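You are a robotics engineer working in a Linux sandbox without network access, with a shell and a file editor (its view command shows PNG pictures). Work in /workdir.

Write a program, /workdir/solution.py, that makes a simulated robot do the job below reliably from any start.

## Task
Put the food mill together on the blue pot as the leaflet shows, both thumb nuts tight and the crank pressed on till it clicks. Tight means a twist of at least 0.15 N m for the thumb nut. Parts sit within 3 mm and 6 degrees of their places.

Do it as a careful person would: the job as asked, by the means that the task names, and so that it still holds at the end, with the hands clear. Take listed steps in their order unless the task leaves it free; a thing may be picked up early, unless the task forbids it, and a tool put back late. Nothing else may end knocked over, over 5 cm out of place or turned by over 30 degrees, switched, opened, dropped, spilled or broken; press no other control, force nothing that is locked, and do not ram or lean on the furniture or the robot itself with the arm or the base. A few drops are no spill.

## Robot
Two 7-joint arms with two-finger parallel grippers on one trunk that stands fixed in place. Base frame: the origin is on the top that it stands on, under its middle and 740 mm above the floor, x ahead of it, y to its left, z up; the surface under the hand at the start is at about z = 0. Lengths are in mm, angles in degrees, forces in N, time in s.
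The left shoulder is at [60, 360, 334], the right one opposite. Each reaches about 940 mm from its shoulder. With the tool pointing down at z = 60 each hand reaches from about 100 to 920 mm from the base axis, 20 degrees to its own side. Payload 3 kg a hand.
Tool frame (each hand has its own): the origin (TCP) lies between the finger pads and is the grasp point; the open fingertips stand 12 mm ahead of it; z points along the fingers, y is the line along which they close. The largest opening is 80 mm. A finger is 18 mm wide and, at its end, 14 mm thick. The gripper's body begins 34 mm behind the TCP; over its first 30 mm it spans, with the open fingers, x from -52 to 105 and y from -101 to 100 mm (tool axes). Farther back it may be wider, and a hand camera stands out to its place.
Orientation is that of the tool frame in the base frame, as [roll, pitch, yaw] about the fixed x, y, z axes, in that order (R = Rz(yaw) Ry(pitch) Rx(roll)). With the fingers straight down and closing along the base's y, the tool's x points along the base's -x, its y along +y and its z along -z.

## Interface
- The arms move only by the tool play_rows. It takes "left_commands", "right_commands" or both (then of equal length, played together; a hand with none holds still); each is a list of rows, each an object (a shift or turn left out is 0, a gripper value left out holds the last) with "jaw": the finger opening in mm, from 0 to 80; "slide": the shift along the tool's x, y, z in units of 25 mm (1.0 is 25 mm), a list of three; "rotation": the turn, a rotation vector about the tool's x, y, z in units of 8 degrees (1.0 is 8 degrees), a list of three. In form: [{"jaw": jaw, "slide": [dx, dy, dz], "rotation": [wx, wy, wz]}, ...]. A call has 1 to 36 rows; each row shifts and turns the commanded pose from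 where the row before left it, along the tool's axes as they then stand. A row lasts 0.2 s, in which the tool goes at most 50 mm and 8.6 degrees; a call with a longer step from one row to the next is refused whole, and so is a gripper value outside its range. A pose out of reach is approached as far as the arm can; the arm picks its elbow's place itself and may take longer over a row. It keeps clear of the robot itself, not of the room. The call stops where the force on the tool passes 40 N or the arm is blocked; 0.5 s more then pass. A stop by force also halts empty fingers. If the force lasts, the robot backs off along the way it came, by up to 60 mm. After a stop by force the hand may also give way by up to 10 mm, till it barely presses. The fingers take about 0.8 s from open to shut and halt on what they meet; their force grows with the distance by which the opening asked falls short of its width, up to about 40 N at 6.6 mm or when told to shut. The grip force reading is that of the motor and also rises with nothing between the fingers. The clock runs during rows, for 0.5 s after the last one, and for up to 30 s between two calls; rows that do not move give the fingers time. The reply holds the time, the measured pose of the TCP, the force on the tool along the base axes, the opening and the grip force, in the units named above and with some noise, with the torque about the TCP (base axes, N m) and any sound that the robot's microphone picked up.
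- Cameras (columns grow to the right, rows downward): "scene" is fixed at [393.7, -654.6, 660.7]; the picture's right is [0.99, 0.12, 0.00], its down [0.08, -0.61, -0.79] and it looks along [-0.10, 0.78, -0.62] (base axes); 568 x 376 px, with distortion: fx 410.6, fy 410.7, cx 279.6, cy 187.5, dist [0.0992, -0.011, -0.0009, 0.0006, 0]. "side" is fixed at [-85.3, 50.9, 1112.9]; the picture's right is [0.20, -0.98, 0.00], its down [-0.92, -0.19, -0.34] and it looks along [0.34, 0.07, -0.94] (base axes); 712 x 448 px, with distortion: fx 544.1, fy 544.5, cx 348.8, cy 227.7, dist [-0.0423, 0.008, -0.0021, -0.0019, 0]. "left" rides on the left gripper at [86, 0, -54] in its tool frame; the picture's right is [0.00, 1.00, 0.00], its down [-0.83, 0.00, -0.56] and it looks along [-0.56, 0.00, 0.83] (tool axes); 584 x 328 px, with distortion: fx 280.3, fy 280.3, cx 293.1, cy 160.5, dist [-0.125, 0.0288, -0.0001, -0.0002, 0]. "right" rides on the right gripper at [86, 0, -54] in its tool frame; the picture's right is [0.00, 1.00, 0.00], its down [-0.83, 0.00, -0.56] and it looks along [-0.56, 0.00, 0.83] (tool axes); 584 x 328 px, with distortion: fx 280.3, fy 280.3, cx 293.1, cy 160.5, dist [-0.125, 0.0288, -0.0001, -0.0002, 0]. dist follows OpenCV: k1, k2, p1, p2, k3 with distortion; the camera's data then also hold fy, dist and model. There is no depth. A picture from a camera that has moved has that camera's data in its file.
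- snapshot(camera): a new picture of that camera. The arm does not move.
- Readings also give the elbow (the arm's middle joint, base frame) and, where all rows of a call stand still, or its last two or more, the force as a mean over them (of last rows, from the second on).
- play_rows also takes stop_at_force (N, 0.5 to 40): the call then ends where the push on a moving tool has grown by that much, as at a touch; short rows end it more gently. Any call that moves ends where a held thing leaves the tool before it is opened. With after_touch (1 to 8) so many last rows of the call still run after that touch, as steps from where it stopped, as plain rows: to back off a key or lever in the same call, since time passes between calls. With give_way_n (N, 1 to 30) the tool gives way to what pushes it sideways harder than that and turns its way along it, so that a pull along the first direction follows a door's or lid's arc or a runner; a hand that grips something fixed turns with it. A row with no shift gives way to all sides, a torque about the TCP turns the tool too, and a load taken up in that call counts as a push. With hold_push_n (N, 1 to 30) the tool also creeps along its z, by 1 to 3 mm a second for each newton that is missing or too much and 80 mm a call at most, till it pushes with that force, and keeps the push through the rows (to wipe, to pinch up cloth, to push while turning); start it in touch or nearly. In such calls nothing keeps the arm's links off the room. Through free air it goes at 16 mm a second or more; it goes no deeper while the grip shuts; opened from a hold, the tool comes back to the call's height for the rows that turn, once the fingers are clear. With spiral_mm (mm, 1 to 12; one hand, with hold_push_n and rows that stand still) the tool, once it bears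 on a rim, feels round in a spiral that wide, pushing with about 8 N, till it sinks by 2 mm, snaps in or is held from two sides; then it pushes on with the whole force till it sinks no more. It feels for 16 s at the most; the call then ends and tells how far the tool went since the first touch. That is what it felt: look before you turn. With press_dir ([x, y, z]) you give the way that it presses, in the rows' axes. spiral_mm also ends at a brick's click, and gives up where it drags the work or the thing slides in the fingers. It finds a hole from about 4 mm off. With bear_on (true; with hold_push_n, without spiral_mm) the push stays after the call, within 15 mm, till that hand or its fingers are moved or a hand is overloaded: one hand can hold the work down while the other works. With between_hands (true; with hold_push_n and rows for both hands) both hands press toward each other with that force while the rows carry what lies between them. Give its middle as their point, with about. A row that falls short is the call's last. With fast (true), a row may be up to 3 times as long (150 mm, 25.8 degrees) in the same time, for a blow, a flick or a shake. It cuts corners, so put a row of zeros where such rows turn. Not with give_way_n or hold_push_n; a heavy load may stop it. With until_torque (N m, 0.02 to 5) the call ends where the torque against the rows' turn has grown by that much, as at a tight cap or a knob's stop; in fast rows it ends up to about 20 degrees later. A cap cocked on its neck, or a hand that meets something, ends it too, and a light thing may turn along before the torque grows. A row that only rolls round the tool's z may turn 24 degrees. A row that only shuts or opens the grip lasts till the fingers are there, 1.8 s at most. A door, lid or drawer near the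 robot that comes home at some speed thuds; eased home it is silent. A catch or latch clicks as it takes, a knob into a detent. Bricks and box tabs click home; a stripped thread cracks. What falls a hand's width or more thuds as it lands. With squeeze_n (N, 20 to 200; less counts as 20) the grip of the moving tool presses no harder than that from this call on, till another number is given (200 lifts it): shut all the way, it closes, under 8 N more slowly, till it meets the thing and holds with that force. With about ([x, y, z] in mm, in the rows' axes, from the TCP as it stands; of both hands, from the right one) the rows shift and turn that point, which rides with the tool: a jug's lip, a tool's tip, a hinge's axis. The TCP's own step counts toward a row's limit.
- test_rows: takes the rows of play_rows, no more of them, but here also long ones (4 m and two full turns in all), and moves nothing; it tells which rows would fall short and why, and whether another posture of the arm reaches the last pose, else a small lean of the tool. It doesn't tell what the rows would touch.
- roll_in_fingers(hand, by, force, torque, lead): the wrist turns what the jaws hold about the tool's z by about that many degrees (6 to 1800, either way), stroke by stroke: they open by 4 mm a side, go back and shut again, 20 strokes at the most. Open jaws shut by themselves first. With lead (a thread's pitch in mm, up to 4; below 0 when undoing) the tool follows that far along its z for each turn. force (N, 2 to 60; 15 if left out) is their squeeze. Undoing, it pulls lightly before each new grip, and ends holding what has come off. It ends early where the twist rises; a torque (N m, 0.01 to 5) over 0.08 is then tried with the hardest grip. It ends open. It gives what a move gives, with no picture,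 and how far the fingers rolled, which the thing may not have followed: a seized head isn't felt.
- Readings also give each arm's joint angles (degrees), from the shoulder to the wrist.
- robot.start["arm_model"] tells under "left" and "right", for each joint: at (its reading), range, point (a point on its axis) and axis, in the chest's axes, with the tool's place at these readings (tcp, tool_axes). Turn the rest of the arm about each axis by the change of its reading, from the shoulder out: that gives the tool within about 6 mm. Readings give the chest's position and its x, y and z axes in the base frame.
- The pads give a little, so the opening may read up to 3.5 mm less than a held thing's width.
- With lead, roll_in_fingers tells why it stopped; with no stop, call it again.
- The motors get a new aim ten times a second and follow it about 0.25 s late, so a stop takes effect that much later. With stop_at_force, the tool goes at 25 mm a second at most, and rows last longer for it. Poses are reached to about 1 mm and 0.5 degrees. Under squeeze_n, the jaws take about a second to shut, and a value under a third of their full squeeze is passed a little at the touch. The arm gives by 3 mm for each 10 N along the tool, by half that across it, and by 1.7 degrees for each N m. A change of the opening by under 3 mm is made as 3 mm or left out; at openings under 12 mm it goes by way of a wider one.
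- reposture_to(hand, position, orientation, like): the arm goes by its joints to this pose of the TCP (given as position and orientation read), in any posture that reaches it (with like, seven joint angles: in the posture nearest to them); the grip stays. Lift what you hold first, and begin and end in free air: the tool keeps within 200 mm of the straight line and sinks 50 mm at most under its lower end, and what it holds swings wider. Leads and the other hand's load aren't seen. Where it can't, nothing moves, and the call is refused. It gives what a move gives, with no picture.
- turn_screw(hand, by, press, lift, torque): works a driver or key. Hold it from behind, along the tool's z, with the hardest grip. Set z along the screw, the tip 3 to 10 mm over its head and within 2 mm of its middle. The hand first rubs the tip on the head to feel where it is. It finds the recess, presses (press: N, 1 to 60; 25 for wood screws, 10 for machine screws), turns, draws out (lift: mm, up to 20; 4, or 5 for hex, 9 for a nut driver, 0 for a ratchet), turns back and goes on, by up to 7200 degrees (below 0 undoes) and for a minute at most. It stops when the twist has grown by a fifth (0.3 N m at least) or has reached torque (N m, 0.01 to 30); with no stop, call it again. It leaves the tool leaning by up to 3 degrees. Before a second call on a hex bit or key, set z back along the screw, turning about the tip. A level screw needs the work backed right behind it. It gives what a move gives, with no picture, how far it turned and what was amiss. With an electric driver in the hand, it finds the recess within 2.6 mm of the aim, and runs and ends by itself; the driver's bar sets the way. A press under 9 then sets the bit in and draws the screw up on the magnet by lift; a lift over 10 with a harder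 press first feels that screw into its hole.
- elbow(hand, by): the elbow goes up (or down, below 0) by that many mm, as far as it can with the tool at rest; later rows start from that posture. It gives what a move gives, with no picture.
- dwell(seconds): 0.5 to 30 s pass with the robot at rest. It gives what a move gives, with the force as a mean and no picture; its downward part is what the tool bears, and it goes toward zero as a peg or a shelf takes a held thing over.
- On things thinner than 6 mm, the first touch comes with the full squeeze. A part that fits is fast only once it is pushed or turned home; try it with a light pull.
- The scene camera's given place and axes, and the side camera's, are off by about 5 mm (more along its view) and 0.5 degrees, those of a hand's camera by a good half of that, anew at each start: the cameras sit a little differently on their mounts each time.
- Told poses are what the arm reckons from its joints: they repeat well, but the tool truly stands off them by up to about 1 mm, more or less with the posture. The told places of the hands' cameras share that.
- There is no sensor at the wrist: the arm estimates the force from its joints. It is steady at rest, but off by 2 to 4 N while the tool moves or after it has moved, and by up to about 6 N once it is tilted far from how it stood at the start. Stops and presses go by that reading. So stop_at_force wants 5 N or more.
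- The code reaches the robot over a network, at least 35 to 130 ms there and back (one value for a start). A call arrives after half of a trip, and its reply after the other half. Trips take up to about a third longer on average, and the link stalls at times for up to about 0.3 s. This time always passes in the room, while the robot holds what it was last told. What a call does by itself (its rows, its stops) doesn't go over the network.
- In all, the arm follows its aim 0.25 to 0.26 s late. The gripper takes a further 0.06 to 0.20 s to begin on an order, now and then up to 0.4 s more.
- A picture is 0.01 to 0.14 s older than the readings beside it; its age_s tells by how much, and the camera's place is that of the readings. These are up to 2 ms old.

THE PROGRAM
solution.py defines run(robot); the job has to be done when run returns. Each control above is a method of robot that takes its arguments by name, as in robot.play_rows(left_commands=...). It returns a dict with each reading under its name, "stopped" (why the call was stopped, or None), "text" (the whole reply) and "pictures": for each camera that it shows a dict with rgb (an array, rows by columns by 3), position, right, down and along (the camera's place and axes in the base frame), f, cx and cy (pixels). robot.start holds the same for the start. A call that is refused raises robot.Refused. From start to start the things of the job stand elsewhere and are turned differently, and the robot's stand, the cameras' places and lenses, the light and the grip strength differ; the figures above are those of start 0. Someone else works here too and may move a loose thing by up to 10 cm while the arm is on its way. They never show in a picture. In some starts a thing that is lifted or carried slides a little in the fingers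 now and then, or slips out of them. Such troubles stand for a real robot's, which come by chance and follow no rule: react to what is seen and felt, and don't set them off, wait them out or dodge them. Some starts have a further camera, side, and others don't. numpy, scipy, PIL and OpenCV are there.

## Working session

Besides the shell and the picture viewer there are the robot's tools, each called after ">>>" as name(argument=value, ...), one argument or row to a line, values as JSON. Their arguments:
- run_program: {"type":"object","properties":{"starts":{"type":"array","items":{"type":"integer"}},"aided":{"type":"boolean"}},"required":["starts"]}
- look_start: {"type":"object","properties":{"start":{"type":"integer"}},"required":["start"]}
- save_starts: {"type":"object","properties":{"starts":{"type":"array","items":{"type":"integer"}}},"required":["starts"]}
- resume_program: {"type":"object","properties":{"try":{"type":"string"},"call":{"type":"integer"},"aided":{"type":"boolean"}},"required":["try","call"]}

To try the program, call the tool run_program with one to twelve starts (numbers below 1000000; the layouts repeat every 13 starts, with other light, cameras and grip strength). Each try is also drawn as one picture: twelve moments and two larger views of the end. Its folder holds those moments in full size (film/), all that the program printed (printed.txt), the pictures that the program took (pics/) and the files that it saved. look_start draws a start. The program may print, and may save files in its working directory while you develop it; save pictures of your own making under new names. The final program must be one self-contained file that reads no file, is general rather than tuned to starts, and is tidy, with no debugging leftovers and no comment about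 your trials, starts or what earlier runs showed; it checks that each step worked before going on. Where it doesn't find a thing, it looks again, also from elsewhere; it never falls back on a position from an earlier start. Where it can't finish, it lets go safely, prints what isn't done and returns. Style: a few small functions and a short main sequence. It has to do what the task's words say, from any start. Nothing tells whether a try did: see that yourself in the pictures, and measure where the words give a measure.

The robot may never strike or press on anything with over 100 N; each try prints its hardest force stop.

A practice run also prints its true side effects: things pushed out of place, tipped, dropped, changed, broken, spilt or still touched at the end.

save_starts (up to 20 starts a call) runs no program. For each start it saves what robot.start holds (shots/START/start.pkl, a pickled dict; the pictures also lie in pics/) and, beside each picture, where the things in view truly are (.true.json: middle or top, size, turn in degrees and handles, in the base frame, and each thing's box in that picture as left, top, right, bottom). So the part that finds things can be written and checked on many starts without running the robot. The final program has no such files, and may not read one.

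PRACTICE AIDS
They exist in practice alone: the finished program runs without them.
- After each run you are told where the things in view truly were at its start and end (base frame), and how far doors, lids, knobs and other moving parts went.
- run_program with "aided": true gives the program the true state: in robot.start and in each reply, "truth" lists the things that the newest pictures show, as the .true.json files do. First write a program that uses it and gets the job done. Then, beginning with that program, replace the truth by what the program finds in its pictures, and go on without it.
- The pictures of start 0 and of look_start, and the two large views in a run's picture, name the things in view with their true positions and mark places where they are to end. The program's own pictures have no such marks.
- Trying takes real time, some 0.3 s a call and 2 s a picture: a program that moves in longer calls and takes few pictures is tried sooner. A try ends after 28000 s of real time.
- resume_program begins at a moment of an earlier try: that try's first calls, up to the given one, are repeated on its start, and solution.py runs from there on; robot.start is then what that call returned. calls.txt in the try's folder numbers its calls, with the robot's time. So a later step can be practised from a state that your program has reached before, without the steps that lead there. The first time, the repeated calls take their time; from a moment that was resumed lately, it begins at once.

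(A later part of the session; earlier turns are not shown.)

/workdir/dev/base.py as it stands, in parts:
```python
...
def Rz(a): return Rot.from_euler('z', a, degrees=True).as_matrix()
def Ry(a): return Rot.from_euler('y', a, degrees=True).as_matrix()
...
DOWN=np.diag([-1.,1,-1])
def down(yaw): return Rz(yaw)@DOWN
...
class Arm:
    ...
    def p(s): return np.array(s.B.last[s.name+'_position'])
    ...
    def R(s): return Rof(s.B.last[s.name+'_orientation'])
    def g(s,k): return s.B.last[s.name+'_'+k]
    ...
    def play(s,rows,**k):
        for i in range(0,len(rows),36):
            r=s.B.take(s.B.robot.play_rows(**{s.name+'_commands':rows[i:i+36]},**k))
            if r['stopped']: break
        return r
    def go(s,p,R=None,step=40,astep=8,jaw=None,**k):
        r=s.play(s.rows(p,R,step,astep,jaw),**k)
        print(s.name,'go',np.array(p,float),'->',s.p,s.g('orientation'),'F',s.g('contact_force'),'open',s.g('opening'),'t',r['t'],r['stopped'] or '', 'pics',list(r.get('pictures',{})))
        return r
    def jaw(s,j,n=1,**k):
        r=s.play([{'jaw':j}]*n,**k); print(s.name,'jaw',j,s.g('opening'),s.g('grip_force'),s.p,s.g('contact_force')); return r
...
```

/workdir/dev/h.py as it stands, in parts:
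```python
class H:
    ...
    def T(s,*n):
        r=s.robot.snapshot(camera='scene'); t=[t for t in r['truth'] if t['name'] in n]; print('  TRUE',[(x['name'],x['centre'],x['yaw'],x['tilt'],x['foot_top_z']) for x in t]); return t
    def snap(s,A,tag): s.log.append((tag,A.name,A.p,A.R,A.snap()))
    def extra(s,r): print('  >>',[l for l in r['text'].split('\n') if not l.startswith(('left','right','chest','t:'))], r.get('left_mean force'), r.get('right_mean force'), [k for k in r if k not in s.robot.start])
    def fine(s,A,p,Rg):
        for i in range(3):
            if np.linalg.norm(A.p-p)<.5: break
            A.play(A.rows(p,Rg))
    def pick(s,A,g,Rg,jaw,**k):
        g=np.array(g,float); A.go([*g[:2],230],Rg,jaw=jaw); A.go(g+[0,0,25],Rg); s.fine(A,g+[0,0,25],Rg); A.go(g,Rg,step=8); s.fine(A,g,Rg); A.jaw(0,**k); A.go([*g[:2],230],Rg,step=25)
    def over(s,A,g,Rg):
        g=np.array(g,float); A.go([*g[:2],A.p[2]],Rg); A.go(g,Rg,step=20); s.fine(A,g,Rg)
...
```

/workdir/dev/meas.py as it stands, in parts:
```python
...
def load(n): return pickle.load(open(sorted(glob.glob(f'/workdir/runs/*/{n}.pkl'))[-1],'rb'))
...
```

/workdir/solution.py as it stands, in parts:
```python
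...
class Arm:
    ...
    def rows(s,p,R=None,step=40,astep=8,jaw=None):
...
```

View /workdir/v/m.png

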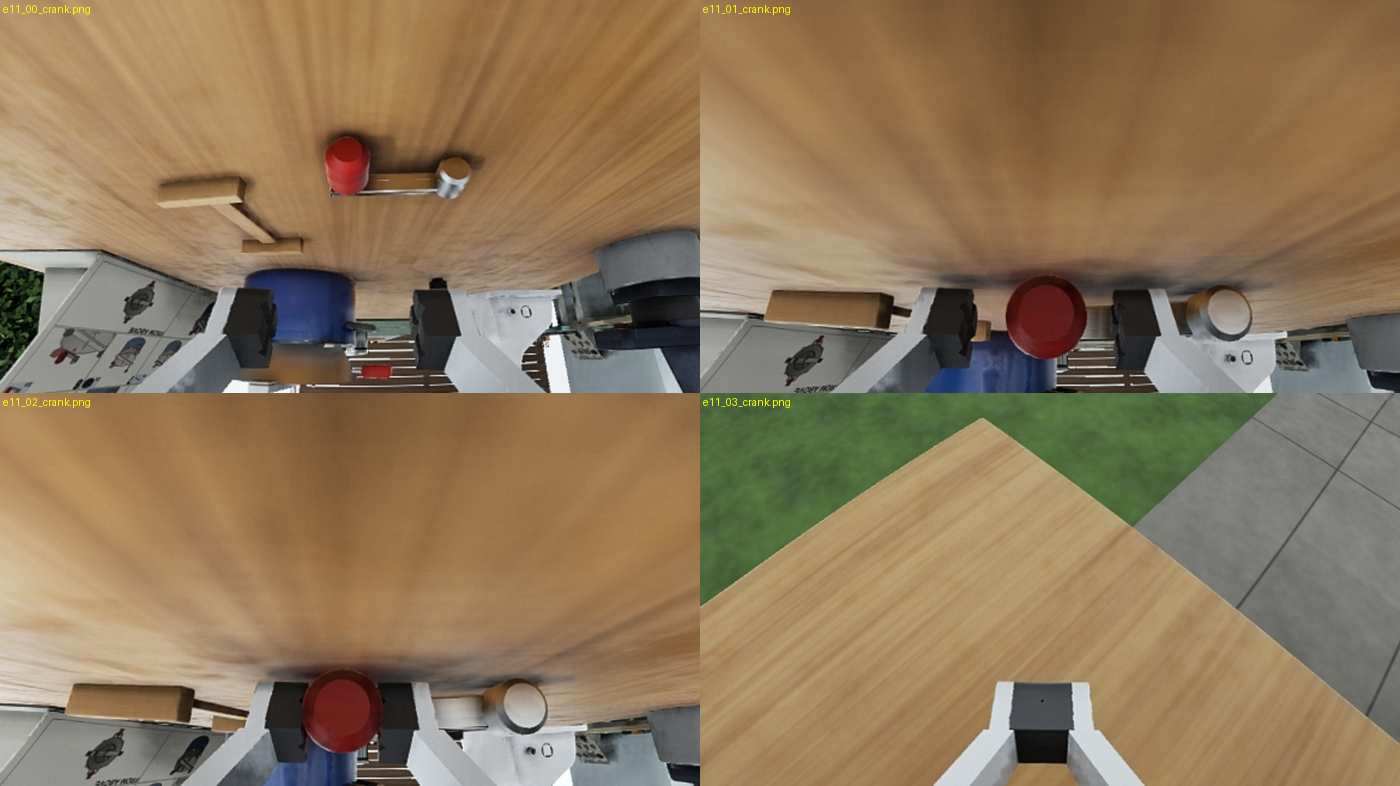

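```bash
cd /workdir; cat > dev/e11.py <<'EOF'
def run(robot):
    h=H(robot); B=h.B; L,R=B.L,B.R; T,snap,pick,over=h.T,h.snap,h.pick,h.over
    def tool(yaw,t): return Rz(yaw)@Ry(t)@DOWN
    R.go([*R.p[:2],260]); R.go([400,-150,260],down(90),jaw=42)
    K=np.array([332.8,-190.8,14.]); Rg=tool(90,-30)
    R.go(K-Rg[:,2]*90,Rg); R.go(K-Rg[:,2]*25,Rg); h.fine(R,K-Rg[:,2]*25,Rg); R.go(K,Rg,step=6,stop_at_force=8); h.fine(R,K,Rg); R.jaw(0); T('mill crank')
    for i in range(6):
        r=R.go(K+[0,0,25*i+25],step=8); T('mill crank'); snap(R,'crank')
        if r['stopped']: return
    P=np.array([560,-300,0.])
    R.go(P+[0,0,170],tool(90,0),step=15,astep=4); R.go(P+[0,0,150],tool(135,60),astep=4); T('mill crank'); snap(R,'crank'); print(R.g('joint angles'))
    R.go(P+[0,0,55],step=20); R.go(P+[0,0,26],step=2,stop_at_force=6); T('mill crank'); snap(R,'crank'); print(R.g('joint angles'))
    R.jaw(42); T('mill crank'); R.go(R.p+[0,0,100]); t=T('mill crank')[0]
    if t['tilt']>5: return
    yaw=t['yaw']; hub=np.array([*t['centre'][:2],0])-Rz(yaw)@[30.35,0,0]
    R.go(R.p+[0,0,100],tool(135,0))
    gy=yaw if abs((yaw-60+180)%360-180)<100 else yaw+180
    print('hub',hub,yaw,gy)
    pick(R,hub+[0,0,16],down(gy),36); snap(R,'crank'); T('mill crank')
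    t=T('cross bar','spacer sleeve'); C=np.array([407,167.7,0])
    R.go([*R.p[:2],260]); R.go(C+[0,0,260],down(101)); over(R,C+[0,0,200],down(101)); snap(R,'crank')
    r=R.go(C+[0,0,170],step=2,stop_at_force=6); h.extra(r); T('mill crank','mill paddle'); snap(R,'crank')
    for i in range(14):
        r=R.play([{'slide':[0,0,1/25]}]*2); print(R.p,R.g('contact_force'),[l for l in r['text'].split('\n') if not l.startswith(('left','right','chest','t:'))],[k for k in r if k not in robot.start]); T('mill crank')
        if r['stopped'] or R.g('contact_force')[2]>32: break
    R.jaw(36); R.go(R.p+[0,0,60]); T('mill crank','mill paddle','mill bowl'); snap(R,'crank')
    pickle.dump(h.log,open('e11.pkl','wb'))
EOF
cat dev/base.py dev/h.py dev/e11.py > solution.py
```

```text
(no output)
```

>>> resume_program(
  try="015_start1",
  call=267,
  aided=true,
)

```text
start 1: the program ran to its end; ended at 331 s after 28 calls; force stops 1, the hardest at 40 N; side effects: none; picture: runs/019_start1/film.png
truly, at the start (base frame, mm): enamel pot middle [405.0, 168.0, 45.0], turned -77.0 degrees; mill bowl middle [305.0, 513.0, 48.0], turned 21.0 degrees; sieve disc middle [158.0, -7.0, 10.0], turned -74.0 degrees; mill paddle middle [244.0, -284.0, 52.0], turned 62.0 degrees; spacer sleeve middle [299.0, -46.0, 8.0], turned -23.0 degrees; cross bar middle [416.0, -89.0, 18.0], turned -79.0 degrees; thumb nut middle [202.0, 157.0, 8.0], turned -1.0 degrees; thumb nut middle [494.0, -4.0, 8.0], turned 20.0 degrees; mill crank middle [304.0, -183.0, 10.0], turned 0.0 degrees; leaflet middle [689.0, 239.0, 133.0], turned -83.0 degrees; bar rest middle [416.0, -89.0, 7.0], turned -79.0 degrees
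truly, at the end (base frame, mm): enamel pot middle [405.0, 168.0, 45.0], turned -77.0 degrees; mill bowl middle [408.0, 168.0, 108.0], turned -79.0 degrees; sieve disc middle [407.0, 168.0, 73.0], turned -76.0 degrees; mill paddle middle [404.0, 170.0, 120.0], turned -173.0 degrees; spacer sleeve middle [407.0, 168.0, 126.0], turned -29.0 degrees; cross bar middle [407.0, 167.0, 139.0], turned -79.0 degrees; thumb nut middle [202.0, 157.0, 8.0], turned -1.0 degrees; thumb nut middle [426.0, 72.0, 151.0], turned -104.0 degrees; mill crank middle [278.0, -174.0, 11.0], turned 6.0 degrees; bar rest middle [416.0, -89.0, 7.0], turned -79.0 degrees; leaflet middle [689.0, 239.0, 133.0], turned -83.0 degrees
right go [426.8  71.9 260. ] -> [427.2  71.9 260.6] [-180.0, 0.1, -178.3] F [0.7, 0.7, -0.6] open 36.2 t 309.8  pics []
right go [ 400. -150.  260.] -> [ 399.4 -150.5  259.8] [179.8, 0.4, -90.0] F [-0.5, 0.6, -0.6] open 42.2 t 312.8  pics []
right go [ 332.8 -235.8   91.9] -> [ 333.3 -237.3   92. ] [-180.0, 30.0, -90.0] F [2.3, -0.8, 0.2] open 42.2 t 314.5  pics []
right go [ 332.8 -203.3   35.7] -> [ 333.  -202.1   34.5] [179.8, 29.9, -90.1] F [1.3, -0.5, 0.2] open 42.2 t 315.5  pics []
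right go [ 332.8 -190.8   14. ] -> [ 332.3 -191.9   15.3] [-179.7, 30.0, -89.9] F [1.0, -1.8, 1.4] open 42.2 t 319.7 stopped in row 5 (right hand): the force on the tool passed its limit at 40 N (the readings are from after the stop); the commanded pose is now the measured one pics []
right jaw 0 20.5 41.0 [ 332.9 -191.    15.3] [-0.7, -4.8, 15.1]
  TRUE [('mill crank', [305.0, -183.0, 10.0], 0.0, 91, [-3.0, 23.0])]
right go [ 332.8 -190.8   39. ] -> [ 332.4 -189.3   35.5] [-180.0, 30.1, -90.0] F [0.9, -1.0, -1.0] open 20.5 t 324.6  pics []
  TRUE [('mill crank', [304.0, -181.0, 30.0], 0.0, 91, [18.0, 43.0])]
right go [ 332.8 -190.8   64. ] -> [ 333.1 -190.8   63.3] [-180.0, 30.1, -90.0] F [1.4, -0.3, -1.2] open 20.5 t 326.2  pics []
  TRUE [('mill crank', [305.0, -183.0, 58.0], 0.0, 91, [46.0, 71.0])]
right go [ 332.8 -190.8   89. ] -> [ 332.7 -191.1   89.7] [-180.0, 30.1, -90.0] F [1.0, -1.0, -0.6] open 20.5 t 327.9  pics []
  TRUE [('mill crank', [304.0, -183.0, 84.0], 0.0, 91, [72.0, 97.0])]
right go [ 332.8 -190.8  114. ] -> [ 332.2 -191.2  114.1] [-180.0, 30.1, -90.0] F [1.1, -0.3, -0.9] open 20.5 t 329.5  pics []
  TRUE [('mill crank', [304.0, -183.0, 109.0], 0.0, 91, [96.0, 121.0])]
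right go [ 332.8 -190.8  139. ] -> [ 333.4 -190.8  138.8] [-180.0, 30.1, -90.0] F [0.1, 0.1, -0.7] open 0.0 t 331.2 stopped in row 4 (right hand): the held thing left the tool; the commanded pose is now the measured one pics []
  TRUE [('mill crank', [282.0, -172.0, 17.0], -2.0, 85, [4.0, 30.0])]
```

```bash
cd /workdir; cat runs/019_start1/printed.txt | cut -c1-230
```

```text
right go [426.8  71.9 260. ] -> [427.2  71.9 260.6] [-180.0, 0.1, -178.3] F [0.7, 0.7, -0.6] open 36.2 t 309.8  pics []
right go [ 400. -150.  260.] -> [ 399.4 -150.5  259.8] [179.8, 0.4, -90.0] F [-0.5, 0.6, -0.6] open 42.2 t 312.8  pics []
right go [ 332.8 -235.8   91.9] -> [ 333.3 -237.3   92. ] [-180.0, 30.0, -90.0] F [2.3, -0.8, 0.2] open 42.2 t 314.5  pics []
right go [ 332.8 -203.3   35.7] -> [ 333.  -202.1   34.5] [179.8, 29.9, -90.1] F [1.3, -0.5, 0.2] open 42.2 t 315.5  pics []
right go [ 332.8 -190.8   14. ] -> [ 332.3 -191.9   15.3] [-179.7, 30.0, -89.9] F [1.0, -1.8, 1.4] open 42.2 t 319.7 stopped in row 5 (right hand): the force on the tool passed its limit at 40 N (the readings are from after the st
right jaw 0 20.5 41.0 [ 332.9 -191.    15.3] [-0.7, -4.8, 15.1]
  TRUE [('mill crank', [305.0, -183.0, 10.0], 0.0, 91, [-3.0, 23.0])]
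right go [ 332.8 -190.8   39. ] -> [ 332.4 -189.3   35.5] [-180.0, 30.1, -90.0] F [0.9, -1.0, -1.0] open 20.5 t 324.6  pics []
  TRUE [('mill crank', [304.0, -181.0, 30.0], 0.0, 91, [18.0, 43.0])]
right go [ 332.8 -190.8   64. ] -> [ 333.1 -190.8   63.3] [-180.0, 30.1, -90.0] F [1.4, -0.3, -1.2] open 20.5 t 326.2  pics []
  TRUE [('mill crank', [305.0, -183.0, 58.0], 0.0, 91, [46.0, 71.0])]
right go [ 332.8 -190.8   89. ] -> [ 332.7 -191.1   89.7] [-180.0, 30.1, -90.0] F [1.0, -1.0, -0.6] open 20.5 t 327.9  pics []
  TRUE [('mill crank', [304.0, -183.0, 84.0], 0.0, 91, [72.0, 97.0])]
right go [ 332.8 -190.8  114. ] -> [ 332.2 -191.2  114.1] [-180.0, 30.1, -90.0] F [1.1, -0.3, -0.9] open 20.5 t 329.5  pics []
  TRUE [('mill crank', [304.0, -183.0, 109.0], 0.0, 91, [96.0, 121.0])]
right go [ 332.8 -190.8  139. ] -> [ 333.4 -190.8  138.8] [-180.0, 30.1, -90.0] F [0.1, 0.1, -0.7] open 0.0 t 331.2 stopped in row 4 (right hand): the held thing left the tool; the commanded pose is now the measured one pics []
  TRUE [('mill crank', [282.0, -172.0, 17.0], -2.0, 85, [4.0, 30.0])]
```

```bash
cd /workdir; python3 - <<'EOF'
s=open('dev/e11.py').read()
a=s.index("    R.go([*R.p[:2],260]); R.go([400"); b=s.index("    P=np.array([560")
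s=s[:a]+'''    R.go(R.p+[0,0,30],jaw=42); t=T('mill crank')[0]; yaw=t['yaw']
    K=np.array([*t['centre'][:2],17.])+Rz(yaw)@[28,-7.5,0]; Rg=tool(90+yaw,-30)
    R.go(K-Rg[:,2]*90,Rg); R.go(K-Rg[:,2]*25,Rg); h.fine(R,K-Rg[:,2]*25,Rg); R.go(K,Rg,step=6,stop_at_force=8); h.fine(R,K,Rg); snap(R,'crank'); R.jaw(0); T('mill crank')
    for i in range(6):
        r=R.go(K+[0,0,25*i+25],step=8); T('mill crank')
        if r['stopped']: return
'''+s[b:]
open('dev/e12.py','w').write(s.replace('e11.pkl','e12.pkl'))
EOF
cat dev/base.py dev/h.py dev/e12.py > solution.py; tail -2 runs/019_start1/calls.txt
```

```text
294 331.3 s snapshot
295 331.4 s snapshot
```

>>> resume_program(
  try="019_start1",
  call=294,
  aided=true,
)

```text
start 1: the program ran to its end; ended at 368 s after 38 calls; force stops 1, the hardest at 40 N; side effects: none; picture: runs/020_start1/film.png
truly, at the start (base frame, mm): enamel pot middle [405.0, 168.0, 45.0], turned -77.0 degrees; mill bowl middle [305.0, 513.0, 48.0], turned 21.0 degrees; sieve disc middle [158.0, -7.0, 10.0], turned -74.0 degrees; mill paddle middle [244.0, -284.0, 52.0], turned 62.0 degrees; spacer sleeve middle [299.0, -46.0, 8.0], turned -23.0 degrees; cross bar middle [416.0, -89.0, 18.0], turned -79.0 degrees; thumb nut middle [202.0, 157.0, 8.0], turned -1.0 degrees; thumb nut middle [494.0, -4.0, 8.0], turned 20.0 degrees; mill crank middle [304.0, -183.0, 10.0], turned 0.0 degrees; leaflet middle [689.0, 239.0, 133.0], turned -83.0 degrees; bar rest middle [416.0, -89.0, 7.0], turned -79.0 degrees
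truly, at the end (base frame, mm): enamel pot middle [405.0, 168.0, 45.0], turned -77.0 degrees; mill bowl middle [408.0, 168.0, 108.0], turned -79.0 degrees; sieve disc middle [407.0, 168.0, 73.0], turned -76.0 degrees; mill paddle middle [404.0, 170.0, 120.0], turned -173.0 degrees; spacer sleeve middle [407.0, 168.0, 126.0], turned -29.0 degrees; cross bar middle [407.0, 167.0, 139.0], turned -79.0 degrees; thumb nut middle [202.0, 157.0, 8.0], turned -1.0 degrees; thumb nut middle [426.0, 72.0, 151.0], turned -104.0 degrees; mill crank middle [251.0, -190.0, 10.0], turned -53.0 degrees; bar rest middle [416.0, -89.0, 7.0], turned -79.0 degrees; leaflet middle [689.0, 239.0, 133.0], turned -83.0 degrees
3 -218.7   17. ] -> [ 320.2 -196.8  146.3] [179.8, 30.1, -99.4] F [1.2, -1.3, -0.1] open 41.6 t 338.1  pics []
right jaw 0 0.0 31.7 [ 272.5 -214.6   43.4] [0.5, 0.1, -0.5]
  TRUE [('mill crank', [251.0, -190.0, 10.0], -53.0, 91, [-3.0, 23.0])]
right go [ 260.3 -218.7   42. ] -> [ 266.5 -216.4   43. ] [-180.0, 29.8, -133.6] F [0.5, -0.8, -1.1] open 0.0 t 344.8  pics []
  TRUE [('mill crank', [251.0, -190.0, 10.0], -53.0, 91, [-3.0, 23.0])]
right go [ 260.3 -218.7   67. ] -> [ 265.5 -216.6   45.1] [-180.0, 29.8, -133.6] F [0.3, -1.3, -1.4] open 0.0 t 345.7  pics []
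  TRUE [('mill crank', [251.0, -190.0, 10.0], -53.0, 91, [-3.0, 23.0])]
right go [ 260.3 -218.7   92. ] -> [ 265.5 -216.6   45. ] [-180.0, 29.8, -133.5] F [0.4, -1.3, -1.3] open 0.0 t 346.6  pics []
  TRUE [('mill crank', [251.0, -190.0, 10.0], -53.0, 91, [-3.0, 23.0])]
right go [ 260.3 -218.7  117. ] -> [ 265.5 -216.6   45. ] [-180.0, 29.8, -133.5] F [0.5, -1.2, -1.2] open 0.0 t 347.5  pics []
  TRUE [('mill crank', [251.0, -190.0, 10.0], -53.0, 91, [-3.0, 23.0])]
right go [ 260.3 -218.7  142. ] -> [ 265.5 -216.6   45.1] [-180.0, 29.8, -133.5] F [0.4, -1.3, -1.3] open 0.0 t 348.4  pics []
  TRUE [('mill crank', [251.0, -190.0, 10.0], -53.0, 91, [-3.0, 23.0])]
right go [ 260.3 -218.7  167. ] -> [ 265.5 -216.6   45.1] [-180.0, 29.8, -133.5] F [0.2, -1.1, -1.2] open 0.0 t 349.5  pics []
  TRUE [('mill crank', [251.0, -190.0, 10.0], -53.0, 91, [-3.0, 23.0])]
right go [ 560. -300.  170.] -> [ 560.2 -301.4  170. ] [179.9, 0.1, -90.1] F [-0.2, 0.2, -0.2] open 0.0 t 354.8  pics []
right go [ 560. -300.  150.] -> [ 560.2 -300.   148.9] [-179.7, -60.1, -45.0] F [0.0, 1.5, -0.6] open 0.0 t 359.2  pics []
  TRUE [('mill crank', [251.0, -190.0, 10.0], -53.0, 91, [-3.0, 23.0])]
[82.4, 27.0, -64.8, 141.4, -88.4, 30.7, -28.5]
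right go [ 560. -300.   55.] -> [ 559.4 -299.3   55.2] [-179.6, -60.1, -45.1] F [-1.0, 2.0, 1.1] open 0.0 t 361.2  pics []
right go [ 560. -300.   26.] -> [ 559.3 -299.4   25.7] [-179.7, -60.0, -45.1] F [-0.3, 2.0, -0.9] open 0.0 t 364.8  pics []
  TRUE [('mill crank', [251.0, -190.0, 10.0], -53.0, 91, [-3.0, 23.0])]
[70.8, 49.6, -49.9, 132.2, -91.5, 23.4, -8.8]
right jaw 42 41.6 0.1 [ 559.4 -299.4   25.9] [0.1, 2.0, -0.9]
  TRUE [('mill crank', [251.0, -190.0, 10.0], -53.0, 91, [-3.0, 23.0])]
right go [ 559.4 -299.4  125.9] -> [ 559.4 -298.9  126. ] [-179.8, -59.7, -45.1] F [-0.4, 1.8, -0.6] open 41.6 t 367.5  pics []
  TRUE [('mill crank', [251.0, -190.0, 10.0], -53.0, 91, [-3.0, 23.0])]
```

```bash
cd /workdir; cat runs/020_start1/printed.txt | cut -c1-230
```

```text
right go [ 333.1 -190.7  168.5] -> [ 333.7 -190.4  169. ] [-180.0, 30.1, -90.0] F [1.3, -0.6, -0.1] open 41.6 t 332.5  pics []
  TRUE [('mill crank', [249.0, -192.0, 11.0], -52.0, 85, [-3.0, 25.0])]
right go [ 224.9 -246.4   94.9] -> [ 324.2 -195.   162.2] [-179.9, 30.2, -94.4] F [1.6, -1.0, -0.9] open 41.6 t 333.7  pics []
right go [ 250.5 -226.4   38.7] -> [ 321.1 -196.3  157.7] [180.0, 30.3, -96.2] F [1.3, -1.6, 0.3] open 41.6 t 334.6  pics []
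right go [ 260.3 -218.7   17. ] -> [ 320.2 -196.8  146.3] [179.8, 30.1, -99.4] F [1.2, -1.3, -0.1] open 41.6 t 338.1  pics []
right jaw 0 0.0 31.7 [ 272.5 -214.6   43.4] [0.5, 0.1, -0.5]
  TRUE [('mill crank', [251.0, -190.0, 10.0], -53.0, 91, [-3.0, 23.0])]
right go [ 260.3 -218.7   42. ] -> [ 266.5 -216.4   43. ] [-180.0, 29.8, -133.6] F [0.5, -0.8, -1.1] open 0.0 t 344.8  pics []
  TRUE [('mill crank', [251.0, -190.0, 10.0], -53.0, 91, [-3.0, 23.0])]
right go [ 260.3 -218.7   67. ] -> [ 265.5 -216.6   45.1] [-180.0, 29.8, -133.6] F [0.3, -1.3, -1.4] open 0.0 t 345.7  pics []
  TRUE [('mill crank', [251.0, -190.0, 10.0], -53.0, 91, [-3.0, 23.0])]
right go [ 260.3 -218.7   92. ] -> [ 265.5 -216.6   45. ] [-180.0, 29.8, -133.5] F [0.4, -1.3, -1.3] open 0.0 t 346.6  pics []
  TRUE [('mill crank', [251.0, -190.0, 10.0], -53.0, 91, [-3.0, 23.0])]
right go [ 260.3 -218.7  117. ] -> [ 265.5 -216.6   45. ] [-180.0, 29.8, -133.5] F [0.5, -1.2, -1.2] open 0.0 t 347.5  pics []
  TRUE [('mill crank', [251.0, -190.0, 10.0], -53.0, 91, [-3.0, 23.0])]
right go [ 260.3 -218.7  142. ] -> [ 265.5 -216.6   45.1] [-180.0, 29.8, -133.5] F [0.4, -1.3, -1.3] open 0.0 t 348.4  pics []
  TRUE [('mill crank', [251.0, -190.0, 10.0], -53.0, 91, [-3.0, 23.0])]
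right go [ 260.3 -218.7  167. ] -> [ 265.5 -216.6   45.1] [-180.0, 29.8, -133.5] F [0.2, -1.1, -1.2] open 0.0 t 349.5  pics []
  TRUE [('mill crank', [251.0, -190.0, 10.0], -53.0, 91, [-3.0, 23.0])]
right go [ 560. -300.  170.] -> [ 560.2 -301.4  170. ] [179.9, 0.1, -90.1] F [-0.2, 0.2, -0.2] open 0.0 t 354.8  pics []
right go [ 560. -300.  150.] -> [ 560.2 -300.   148.9] [-179.7, -60.1, -45.0] F [0.0, 1.5, -0.6] open 0.0 t 359.2  pics []
  TRUE [('mill crank', [251.0, -190.0, 10.0], -53.0, 91, [-3.0, 23.0])]
[82.4, 27.0, -64.8, 141.4, -88.4, 30.7, -28.5]
right go [ 560. -300.   55.] -> [ 559.4 -299.3   55.2] [-179.6, -60.1, -45.1] F [-1.0, 2.0, 1.1] open 0.0 t 361.2  pics []
right go [ 560. -300.   26.] -> [ 559.3 -299.4   25.7] [-179.7, -60.0, -45.1] F [-0.3, 2.0, -0.9] open 0.0 t 364.8  pics []
  TRUE [('mill crank', [251.0, -190.0, 10.0], -53.0, 91, [-3.0, 23.0])]
[70.8, 49.6, -49.9, 132.2, -91.5, 23.4, -8.8]
right jaw 42 41.6 0.1 [ 559.4 -299.4   25.9] [0.1, 2.0, -0.9]
  TRUE [('mill crank', [251.0, -190.0, 10.0], -53.0, 91, [-3.0, 23.0])]
right go [ 559.4 -299.4  125.9] -> [ 559.4 -298.9  126. ] [-179.8, -59.7, -45.1] F [-0.4, 1.8, -0.6] open 41.6 t 367.5  pics []
  TRUE [('mill crank', [251.0, -190.0, 10.0], -53.0, 91, [-3.0, 23.0])]
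```

```bash
cd /workdir; python3 - <<'EOF'
import json,glob
for s in range(13):
    T={}
    for f in glob.glob(f'shots/{s}/pics/*.true.json'):
        for t in json.load(open(f))['things']: T[(t['name'],tuple(t['centre']))]=t
    print(s,' '.join(f"{k[0].split()[-1][:5]}({k[1][0]:.0f},{k[1][1]:.0f},{t['yaw']:.0f})" for k,t in sorted(T.items()) if k[0]!='bar rest'))
EOF
```

```text
0 bar(507,53,-80) pot(183,148,-98) leafl(671,127,-89) bowl(364,452,78) crank(165,-17,36) paddl(326,-172,-10) disc(72,-135,88) sleev(350,93,-25) nut(356,22,136) nut(432,-220,-8)
1 bar(416,-89,-79) pot(405,168,-77) leafl(689,239,-83) bowl(305,513,21) crank(304,-183,0) paddl(244,-284,62) disc(158,-7,-74) sleev(299,-46,-23) nut(202,157,-1) nut(494,-4,20)
2 bar(340,283,97) pot(468,1,175) bowl(576,-336,-65) crank(609,41,-101) paddl(398,463,-5) disc(625,223,-5) sleev(691,326,-99) nut(337,48,116) nut(518,210,-62)
3 bar(328,29,179) pot(622,82,172) leafl(674,-263,176) bowl(925,89,-67) crank(326,349,-72) paddl(84,168,-9) disc(433,236,-97) sleev(357,-109,20) nut(224,243,128) nut(348,124,-102)
4 bar(333,-45,-176) pot(543,151,105) leafl(665,-269,-169) bowl(871,103,-164) crank(525,-41,113) paddl(133,-82,-157) disc(283,296,154) sleev(631,-85,-19) nut(101,80,54) nut(305,127,76)
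5 bar(350,200,88) pot(473,-48,-92) leafl(182,-75,91) bowl(470,-321,-107) crank(601,348,-30) paddl(342,388,149) disc(654,218,18) sleev(444,208,-23) nut(544,224,57) nut(610,115,164)
6 bar(311,284,80) pot(524,20,20) bowl(572,-281,-7) crank(543,414,90) paddl(356,488,-155) disc(512,228,85) sleev(634,248,-121) nut(348,112,37) nut(707,308,-177)
7 bar(483,-76,-89) pot(204,196,-83) leafl(681,139,-100) bowl(290,510,-109) crank(122,-19,135) paddl(293,-153,-22) disc(419,220,-162) sleev(309,-312,102) nut(154,-173,94) nut(396,-186,154)
8 bar(409,-466,-107) pot(357,-197,-1) leafl(671,-208,-103) bowl(360,116,-8) crank(307,-611,164) paddl(156,-654,-57) disc(195,-295,-97) sleev(242,-417,-50) nut(471,-191,91) nut(526,-533,15)
9 bar(321,171,90) pot(505,-18,3) bowl(441,-409,-144) crank(394,389,-138) paddl(504,375,-88) disc(717,91,-154) sleev(391,147,61) nut(386,26,-9) nut(646,197,25)
10 bar(472,-461,-92) pot(318,-279,2) leafl(686,-140,-82) bowl(390,38,-167) crank(290,-487,174) paddl(391,-683,165) disc(200,-615,151) sleev(521,-163,-48) nut(438,-213,-123) nut(551,-552,123)
11 bar(425,-65,-114) pot(281,173,-76) leafl(692,180,-81) bowl(378,428,-88) crank(253,-252,175) paddl(422,-262,38) disc(209,-50,-118) sleev(474,132,167) nut(117,-212,2) nut(520,270,142)
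12 bar(532,-84,-86) pot(266,187,-90) leafl(636,275,-93) bowl(299,504,-123) crank(131,-91,-82) paddl(417,-272,-128) disc(280,-52,-122) sleev(338,302,9) nut(353,58,176) nut(474,186,-137)
```

```bash
cd /workdir; cat > dev/e12.py <<'EOF'
def run(robot):
    h=H(robot); B=h.B; R=B.L; T,snap,pick,over=h.T,h.snap,h.pick,h.over
    def tool(yaw,t): return Rz(yaw)@Ry(t)@DOWN
    R.go([550,380,300],down(30),jaw=42)
    for k in range(3):
        t=T('mill crank')[0]; yaw=t['yaw']
        K=np.array([*t['centre'][:2],17.])+Rz(yaw)@[28,-7.5,0]; Rg=tool(90+yaw,-30)
        R.go(K-Rg[:,2]*90,Rg,jaw=42); R.go(K-Rg[:,2]*25,Rg); h.fine(R,K-Rg[:,2]*25,Rg); R.go(K,Rg,step=6,stop_at_force=8); h.fine(R,K,Rg); snap(R,'crank'); R.jaw(0); T('mill crank')
        r=R.go(K+[0,0,150],step=15); T('mill crank')
        if not r['stopped']: break
    P=np.array([520,480,0.])
    R.go(P+[0,0,170],tool(60,0),step=15,astep=4); R.go(P+[0,0,150],tool(100,60),astep=4); T('mill crank'); snap(R,'crank'); print(R.g('joint angles'))
    R.go(P+[0,0,55],step=20); R.go(P+[0,0,29],step=2,stop_at_force=6); T('mill crank'); snap(R,'crank'); print(R.g('joint angles'))
    R.jaw(42); T('mill crank'); R.go(R.p+[0,0,100]); t=T('mill crank')[0]
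    if t['tilt']>5: return
    yaw=t['yaw']; hub=np.array([*t['centre'][:2],0])-Rz(yaw)@[30.35,0,0]
    R.go(R.p+[0,0,100],tool(100,0))
    gy=yaw if abs((yaw+30+180)%360-180)<100 else yaw+180
    print('hub',hub,yaw,gy)
    R.go([*hub[:2],230],down(0))
    pick(R,hub+[0,0,16],down(gy),36); snap(R,'crank'); T('mill crank')
    t=T('mill paddle')[0]; C=np.array([*t['centre'][:2],0])+Rz(t['yaw'])@(Rz(-38)@[418.03-422,0,0])
    R.go(C+[0,0,200],down(0)); over(R,C+[0,0,135],down(0)); snap(R,'crank')
    r=R.go(C+[0,0,100],step=2,stop_at_force=6); h.extra(r); T('mill crank','mill paddle'); snap(R,'crank')
    for i in range(16):
        r=R.play([{'slide':[0,0,.75/25]}]*2); print(R.p,R.g('contact_force'),[l for l in r['text'].split('\n') if not l.startswith(('left','right','chest','t:'))],[k for k in r if k not in robot.start]); T('mill crank')
        if r['stopped'] or R.g('contact_force')[2]>32: break
    R.jaw(36); R.go(R.p+[0,0,60]); T('mill crank','mill paddle'); snap(R,'crank')
    pickle.dump(h.log,open('e12.pkl','wb'))
EOF
cat dev/base.py dev/h.py dev/e12.py > solution.py
```

```text
(no output)
```

>>> run_program(
  starts=[5],
  aided=true,
)

```text
start 5: the program ran to its end; ended at 63 s after 68 calls; force stops 1, the hardest at 40 N; side effects: none; picture: runs/021_start5/film.png
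truly, at the start (base frame, mm): enamel pot middle [473.0, -48.0, 45.0], turned -92.0 degrees; mill bowl middle [470.0, -321.0, 48.0], turned -107.0 degrees; sieve disc middle [654.0, 218.0, 10.0], turned 18.0 degrees; mill paddle middle [342.0, 388.0, 52.0], turned 149.0 degrees; spacer sleeve middle [444.0, 208.0, 8.0], turned -23.0 degrees; cross bar middle [350.0, 200.0, 18.0], turned 88.0 degrees; thumb nut middle [544.0, 224.0, 8.0], turned 57.0 degrees; thumb nut middle [610.0, 115.0, 8.0], turned 164.0 degrees; mill crank middle [601.0, 348.0, 10.0], turned -30.0 degrees; bar rest middle [350.0, 200.0, 7.0], turned 88.0 degrees; leaflet middle [182.0, -75.0, 133.0], turned 91.0 degrees
truly, at the end (base frame, mm): enamel pot middle [473.0, -48.0, 45.0], turned -92.0 degrees; mill bowl middle [470.0, -321.0, 48.0], turned -107.0 degrees; sieve disc middle [654.0, 218.0, 10.0], turned 18.0 degrees; mill paddle middle [344.0, 387.0, 52.0], turned 149.0 degrees; spacer sleeve middle [444.0, 208.0, 8.0], turned -23.0 degrees; cross bar middle [350.0, 200.0, 18.0], turned 88.0 degrees; thumb nut middle [544.0, 224.0, 8.0], turned 57.0 degrees; thumb nut middle [610.0, 115.0, 8.0], turned 164.0 degrees; mill crank middle [374.0, 384.0, 112.0], turned -1.0 degrees; bar rest middle [350.0, 200.0, 7.0], turned 88.0 degrees; leaflet middle [182.0, -75.0, 133.0], turned 91.0 degrees
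 row's line, as far along as the tool got pics []
  >> ["stopped in row 16 (left hand): the force on the tool changed by as much as was asked; the commanded pose now lies on the row's line, as far along as the tool got"] None None ["left joints allow a turn about the tool's z of", 'stopped in row 16 (left hand)']
  TRUE [('mill paddle', [343.0, 387.0, 52.0], 149.0, 0, [0.0, 105.0]), ('mill crank', [374.0, 384.0, 113.0], -1.0, 0, [94.0, 133.0])]
[343.6 384.1 109.6] [1.4, -1.1, 3.4] [] ["left joints allow a turn about the tool's z of"]
  TRUE [('mill crank', [374.0, 384.0, 113.0], -1.0, 0, [94.0, 133.0])]
[343.8 384.1 109.5] [-1.6, -0.6, 11.2] [] ["left joints allow a turn about the tool's z of"]
  TRUE [('mill crank', [374.0, 384.0, 113.0], -1.0, 0, [93.0, 133.0])]
[344.  384.1 108.6] [-1.8, -0.7, 12.2] ['heard: snap'] ["left joints allow a turn about the tool's z of", 'heard']
  TRUE [('mill crank', [374.0, 384.0, 112.0], -1.0, 0, [92.0, 132.0])]
[344.2 384.  108.7] [-2.5, 1.5, 18.4] [] ["left joints allow a turn about the tool's z of"]
  TRUE [('mill crank', [375.0, 383.0, 112.0], -1.0, 0, [92.0, 132.0])]
[343.9 384.3 108.2] [-3.9, -0.2, 24.2] [] ["left joints allow a turn about the tool's z of"]
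  TRUE [('mill crank', [374.0, 384.0, 112.0], -1.0, 0, [92.0, 132.0])]
[344.8 384.1 106.6] [-5.7, 0.1, 25.6] [] ["left joints allow a turn about the tool's z of"]
  TRUE [('mill crank', [375.0, 384.0, 112.0], -1.0, 0, [92.0, 132.0])]
[344.7 384.6 105.3] [-4.9, -1.7, 26.9] [] ["left joints allow a turn about the tool's z of"]
  TRUE [('mill crank', [374.0, 384.0, 112.0], -1.0, 0, [93.0, 132.0])]
[345.  384.5 105.1] [-8.3, -2.5, 31.6] [] ["left joints allow a turn about the tool's z of"]
  TRUE [('mill crank', [374.0, 384.0, 112.0], -1.0, 0, [93.0, 132.0])]
[345.1 384.6 104.8] [2.9, -1.3, 2.3] ['stops so far: 1, the hardest at 40 N', 'stopped in row 2 (left hand): the force on the tool passed its limit at 40 N (the readings are from after the stop); the commanded pose is now the measured one'] ["left joints allow a turn about the tool's z of", 'stops so far', 'stopped in row 2 (left hand)']
  TRUE [('mill crank', [374.0, 384.0, 112.0], -1.0, 0, [93.0, 132.0])]
left jaw 36 36.0 0.1 [344.8 384.6 104.6] [3.0, -0.4, 0.5]
left go [344.8 384.6 164.6] -> [344.8 384.9 164.7] [-180.0, 0.6, -179.8] F [2.6, -2.2, 0.1] open 36.0 t 62.9  pics []
  TRUE [('mill paddle', [344.0, 387.0, 52.0], 149.0, 0, [0.0, 105.0]), ('mill crank', [374.0, 384.0, 112.0], -1.0, 0, [93.0, 132.0])]
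```

```bash
cd /workdir; cat runs/021_start5/printed.txt | cut -c1-230
```

```text
left go [550. 380. 300.] -> [550.5 379.7 300.4] [179.9, 0.1, -149.8] F [1.4, -0.4, -1.2] open 42.0 t 1.4  pics []
  TRUE [('mill crank', [601.0, 348.0, 10.0], -30.0, 91, [-3.0, 23.0])]
left go [599.  288.5  94.9] -> [598.  288.2  94.9] [179.9, 29.7, -120.3] F [0.2, -0.4, 0.8] open 42.0 t 3.6  pics []
left go [615.2 316.7  38.7] -> [615.4 316.5  38.7] [-179.9, 30.2, -119.8] F [-0.5, -1.1, 0.1] open 42.0 t 4.6  pics []
left go [621.5 327.5  17. ] -> [621.5 327.3  16.9] [-179.9, 30.1, -120.3] F [1.8, -0.9, 1.6] open 42.0 t 6.2  pics []
left jaw 0 20.7 40.4 [621.3 327.5  16.7] [1.6, -1.0, 1.9]
  TRUE [('mill crank', [601.0, 349.0, 10.0], -30.0, 91, [-2.0, 23.0])]
left go [621.5 327.5 167. ] -> [621.6 328.8 167.6] [-179.9, 30.1, -120.3] F [2.2, -1.0, -1.2] open 20.7 t 10.2  pics []
  TRUE [('mill crank', [601.0, 350.0, 161.0], -30.0, 91, [148.0, 173.0])]
left go [520. 480. 170.] -> [519.7 479.3 169.3] [179.7, -0.4, -119.8] F [2.9, -1.5, -0.2] open 20.7 t 13.5  pics []
left go [520. 480. 150.] -> [520.3 480.2 150.7] [-179.5, -60.1, -80.5] F [2.8, -2.0, 1.5] open 20.7 t 17.6  pics []
  TRUE [('mill crank', [494.0, 469.0, 143.0], 12.0, 1, [124.0, 163.0])]
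[-2.0, 24.7, -32.4, 125.6, 64.0, 85.4, 25.7]
left go [520. 480.  55.] -> [520.6 480.1  53.5] [-179.3, -60.0, -80.6] F [3.6, -1.7, 2.4] open 20.7 t 19.4  pics []
left go [520. 480.  29.] -> [519.4 479.8  30.5] [-179.4, -60.0, -80.6] F [2.9, 0.8, 1.1] open 20.7 t 22.5  pics []
  TRUE [('mill crank', [493.0, 469.0, 23.0], 12.0, 1, [3.0, 43.0])]
[-5.5, 42.3, -27.3, 119.6, 72.0, 83.4, 15.5]
left jaw 42 41.7 0.0 [519.4 479.8  30.4] [3.0, 0.7, 1.5]
  TRUE [('mill crank', [492.0, 469.0, 20.0], 13.0, 0, [0.0, 39.0])]
left go [519.4 479.8 130.4] -> [518.6 479.9 130.3] [-179.6, -59.9, -80.4] F [3.8, 0.2, 1.4] open 41.7 t 25.1  pics []
  TRUE [('mill crank', [492.0, 469.0, 20.0], 13.0, 0, [0.0, 39.0])]
left go [518.6 479.9 230.3] -> [518.8 480.7 230.5] [-179.8, -0.1, -79.9] F [2.1, 0.4, -2.2] open 41.7 t 27.3  pics []
hub [462.4 462.2   0. ] 13.0 13.0
left go [462.4 462.2 230. ] -> [461.8 462.  230.1] [-179.8, -0.1, 179.8] F [3.6, 0.5, 1.2] open 41.7 t 30.5  pics []
left go [462.4 462.2 230. ] -> [462.3 462.2 230.2] [179.7, -0.3, -166.6] F [1.7, 0.2, 0.2] open 35.7 t 31.5  pics []
left go [462.4 462.2  41. ] -> [463.9 462.3  41. ] [-179.9, 0.3, -167.2] F [3.0, -0.1, 1.7] open 35.7 t 33.0  pics []
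left go [462.4 462.2  16. ] -> [462.2 461.2  15.8] [-180.0, 0.1, -167.1] F [0.2, -1.2, 0.6] open 35.7 t 36.7  pics []
left jaw 0 16.8 41.2 [462.7 462.2  15.7] [0.8, -1.2, -0.4]
left go [462.4 462.2 230. ] -> [462.  463.2 231. ] [179.9, -0.1, -166.9] F [0.7, -0.1, -1.5] open 16.8 t 42.8  pics []
  TRUE [('mill crank', [492.0, 470.0, 234.0], 12.0, 0, [214.0, 254.0])]
  TRUE [('mill paddle', [342.0, 388.0, 52.0], 149.0, 0, [0.0, 105.0])]
left go [343.4 384.3 200. ] -> [343.2 384.2 199.6] [-179.8, 0.2, -179.9] F [3.9, 0.9, -0.3] open 16.8 t 44.3  pics []
left go [343.4 384.3 199.6] -> [343.5 383.9 199.3] [-179.8, 0.1, -179.8] F [3.9, 0.3, -0.2] open 16.8 t 45.1  pics []
left go [343.4 384.3 135. ] -> [343.9 384.9 134.7] [179.9, -0.3, 179.6] F [1.6, 0.0, 1.0] open 16.8 t 46.6  pics []
left go [343.4 384.3 100. ] -> [343.5 384.2 109.7] [179.9, 0.2, -179.9] F [1.7, -1.0, -0.1] open 16.8 t 51.2 stopped in row 16 (left hand): the force on the tool changed by as much as was asked; the commanded pose now lies on the 
  >> ["stopped in row 16 (left hand): the force on the tool changed by as much as was asked; the commanded pose now lies on the row's line, as far along as the tool got"] None None ["left joints allow a turn about the tool's z of"
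  TRUE [('mill paddle', [343.0, 387.0, 52.0], 149.0, 0, [0.0, 105.0]), ('mill crank', [374.0, 384.0, 113.0], -1.0, 0, [94.0, 133.0])]
[343.6 384.1 109.6] [1.4, -1.1, 3.4] [] ["left joints allow a turn about the tool's z of"]
  TRUE [('mill crank', [374.0, 384.0, 113.0], -1.0, 0, [94.0, 133.0])]
[343.8 384.1 109.5] [-1.6, -0.6, 11.2] [] ["left joints allow a turn about the tool's z of"]
  TRUE [('mill crank', [374.0, 384.0, 113.0], -1.0, 0, [93.0, 133.0])]
[344.  384.1 108.6] [-1.8, -0.7, 12.2] ['heard: snap'] ["left joints allow a turn about the tool's z of", 'heard']
  TRUE [('mill crank', [374.0, 384.0, 112.0], -1.0, 0, [92.0, 132.0])]
[344.2 384.  108.7] [-2.5, 1.5, 18.4] [] ["left joints allow a turn about the tool's z of"]
  TRUE [('mill crank', [375.0, 383.0, 112.0], -1.0, 0, [92.0, 132.0])]
[343.9 384.3 108.2] [-3.9, -0.2, 24.2] [] ["left joints allow a turn about the tool's z of"]
  TRUE [('mill crank', [374.0, 384.0, 112.0], -1.0, 0, [92.0, 132.0])]
[344.8 384.1 106.6] [-5.7, 0.1, 25.6] [] ["left joints allow a turn about the tool's z of"]
  TRUE [('mill crank', [375.0, 384.0, 112.0], -1.0, 0, [92.0, 132.0])]
[344.7 384.6 105.3] [-4.9, -1.7, 26.9] [] ["left joints allow a turn about the tool's z of"]
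  TRUE [('mill crank', [374.0, 384.0, 112.0], -1.0, 0, [93.0, 132.0])]
[345.  384.5 105.1] [-8.3, -2.5, 31.6] [] ["left joints allow a turn about the tool's z of"]
  TRUE [('mill crank', [374.0, 384.0, 112.0], -1.0, 0, [93.0, 132.0])]
[345.1 384.6 104.8] [2.9, -1.3, 2.3] ['stops so far: 1, the hardest at 40 N', 'stopped in row 2 (left hand): the force on the tool passed its limit at 40 N (the readings are from after the stop); the commanded pose is now the meas
  TRUE [('mill crank', [374.0, 384.0, 112.0], -1.0, 0, [93.0, 132.0])]
left jaw 36 36.0 0.1 [344.8 384.6 104.6] [3.0, -0.4, 0.5]
left go [344.8 384.6 164.6] -> [344.8 384.9 164.7] [-180.0, 0.6, -179.8] F [2.6, -2.2, 0.1] open 36.0 t 62.9  pics []
  TRUE [('mill paddle', [344.0, 387.0, 52.0], 149.0, 0, [0.0, 105.0]), ('mill crank', [374.0, 384.0, 112.0], -1.0, 0, [93.0, 132.0])]
```

```bash
cd /workdir
mkdir -p src; cat > src/a_geometry.py <<'EOF'
"""Assembles the food mill on the blue pot, as the leaflet shows.

Every part has a small 3-D model. The hand cameras find the parts by fitting
these models to their pictures, a planner picks an arm and a grip that reach both
the part and its place, and each step is checked by touch and by sight.
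Lengths are in mm, angles in degrees, poses are 4 x 4 matrices in the base frame.
"""
import itertools

import cv2
import numpy as np
from scipy.spatial import cKDTree
from scipy.spatial.transform import Rotation


class Setback(Exception):
    """A move didn't work out; the step can be tried again after a new look."""


# ---------------------------------------------------------------- poses

DOWN = np.diag([-1.0, 1.0, -1.0, 1.0])


def frame(x=0.0, y=0.0, z=0.0, yaw=0.0, pitch=0.0, roll=0.0):
    pose = np.eye(4)
    pose[:3, :3] = Rotation.from_euler("xyz", [roll, pitch, yaw], degrees=True).as_matrix()
    pose[:3, 3] = x, y, z
    return pose


def twist(vector):
    """The pose given by a shift and a rotation vector."""
    pose = np.eye(4)
    pose[:3, :3] = cv2.Rodrigues(np.radians(vector[3:]))[0]
    pose[:3, 3] = vector[:3]
    return pose


def untwist(pose):
    return np.r_[pose[:3, 3], Rotation.from_matrix(pose[:3, :3]).as_rotvec(degrees=True)]


def inverse(pose):
    return np.linalg.inv(pose)


def apply(pose, points):
    return points @ pose[..., :3, :3].swapaxes(-1, -2) + pose[..., None, :3, 3]


def unit(vectors):
    return vectors / (np.linalg.norm(vectors, axis=-1, keepdims=True) + 1e-12)


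def shifted(pose, x=0.0, y=0.0, z=0.0):
    """The pose moved along the base axes."""
    moved = pose.copy()
    moved[..., :3, 3] += x, y, z
    return moved


def gap(a, b):
    """Distance and angle between two poses."""
    step = untwist(inverse(a) @ b)
    return np.linalg.norm(step[:3]), np.linalg.norm(step[3:])


def wrap(angle):
    return (angle + 180) % 360 - 180


def bearing(vector):
    return np.degrees(np.arctan2(vector[..., 1], vector[..., 0]))


def tilt(pose):
    return np.degrees(np.arccos(np.clip(pose[..., 2, 2], -1, 1)))


def line(start, end, step, turn=8.0):
    """Poses from start (left out) to end, at most step mm and turn degrees apart."""
    change = untwist(inverse(start) @ end)
    count = int(max(np.linalg.norm(change[:3]) / step, np.linalg.norm(change[3:]) / turn)) + 1
    return [start @ twist(change * (i + 1) / count) for i in range(count)]
EOF
cat > dev/s1.py <<'EOF'
import pickle
def run(robot):
    last=dict(robot.start); log=[]; moves=[]
    def pose(n):
        r,p,y=last[n+'_orientation']; return frame(*last[n+'_position'],y,p,r)
    def play(n,poses):
        for i in range(0,len(poses),36):
            cur=pose(n); rows=[]; q0=last[n+'_joint angles']; T0=cur
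            for T in poses[i:i+36]:
                s=untwist(inverse(cur)@T); cur=T; rows.append({'slide':(s[:3]/25).tolist(),'rotation':(s[3:]/8).tolist()})
            r=robot.play_rows(**{n+'_commands':rows}); last.update(r)
            moves.append((n,q0,T0,poses[i:i+36],last[n+'_joint angles'],pose(n)))
            d=gap(pose(n),cur)
            if r['stopped'] or d[0]>4: print('short',n,cur[:3,3],d,r['stopped'])
    def arc(n,s,az,r,z,rel,lean):
        T=pose(n); b=np.array([60,360*s,0]); v=T[:3,3]-b; a0=bearing(v); y0=bearing(T[:3,1])-90
        l0=np.degrees(np.arctan2(-(frame(yaw=-y0)@T)[0,2],-T[2,2]))
        A=np.array([a0,np.hypot(*v[:2]),v[2],wrap(y0-a0),l0]); Bq=np.array([az*s,r,z,rel*s,lean])
        d=np.abs(Bq-A); k=int(max(np.hypot(np.radians(d[0])*max(r,A[1]),np.hypot(d[1],d[2]))/40,np.hypot(d[0]+d[3],d[4])/7))+1
        out=[]
        for t in np.arange(1,k+1)/k:
            a,rr,zz,re,le=A+(Bq-A)*t
            out.append(frame(60+rr*np.cos(np.radians(a)),360*s+rr*np.sin(np.radians(a)),zz,a+re,le)@DOWN)
        play(n,out)
    def snap(n,tag):
        r=robot.snapshot(camera=n); log.append(dict(tag=tag,arm=n,tool=pose(n),pic=r['pictures'][n],opening=last[n+'_opening'],joints=last[n+'_joint angles']))
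        for t in r.get('truth',[]): truth[(t['name'],tuple(t['centre']))]=t
    truth={}
    for n,s in (('left',1),('right',-1)):
        play(n,line(pose(n),shifted(pose(n),z=380-pose(n)[2,3]),40))
    for n,s in (('left',1),('right',-1)): arc(n,s,60,450,380,0,0)
    for n,s in (('left',1),('right',-1)):
        for az in (40,5,-30,-65): arc(n,s,az,380,380,0,42); snap(n,'survey')
        for az in (-50,-20,10,40): arc(n,s,az,570,380,0,12); snap(n,'survey')
        arc(n,s,0,480,380,0,0)
        for j in (50,20,80):
            last.update(robot.play_rows(**{n+'_commands':[{'jaw':j}]*2})); snap(n,'finger')
        arc(n,s,60,450,380,0,0)
    pickle.dump(dict(log=log,moves=moves,truth=list(truth.values()),model=robot.start['arm_model'],start={k:v for k,v in robot.start.items() if k!='pictures'}),open('s1.pkl','wb'))
EOF
cat src/a_geometry.py dev/s1.py > solution.py
```

```text
(no output)
```

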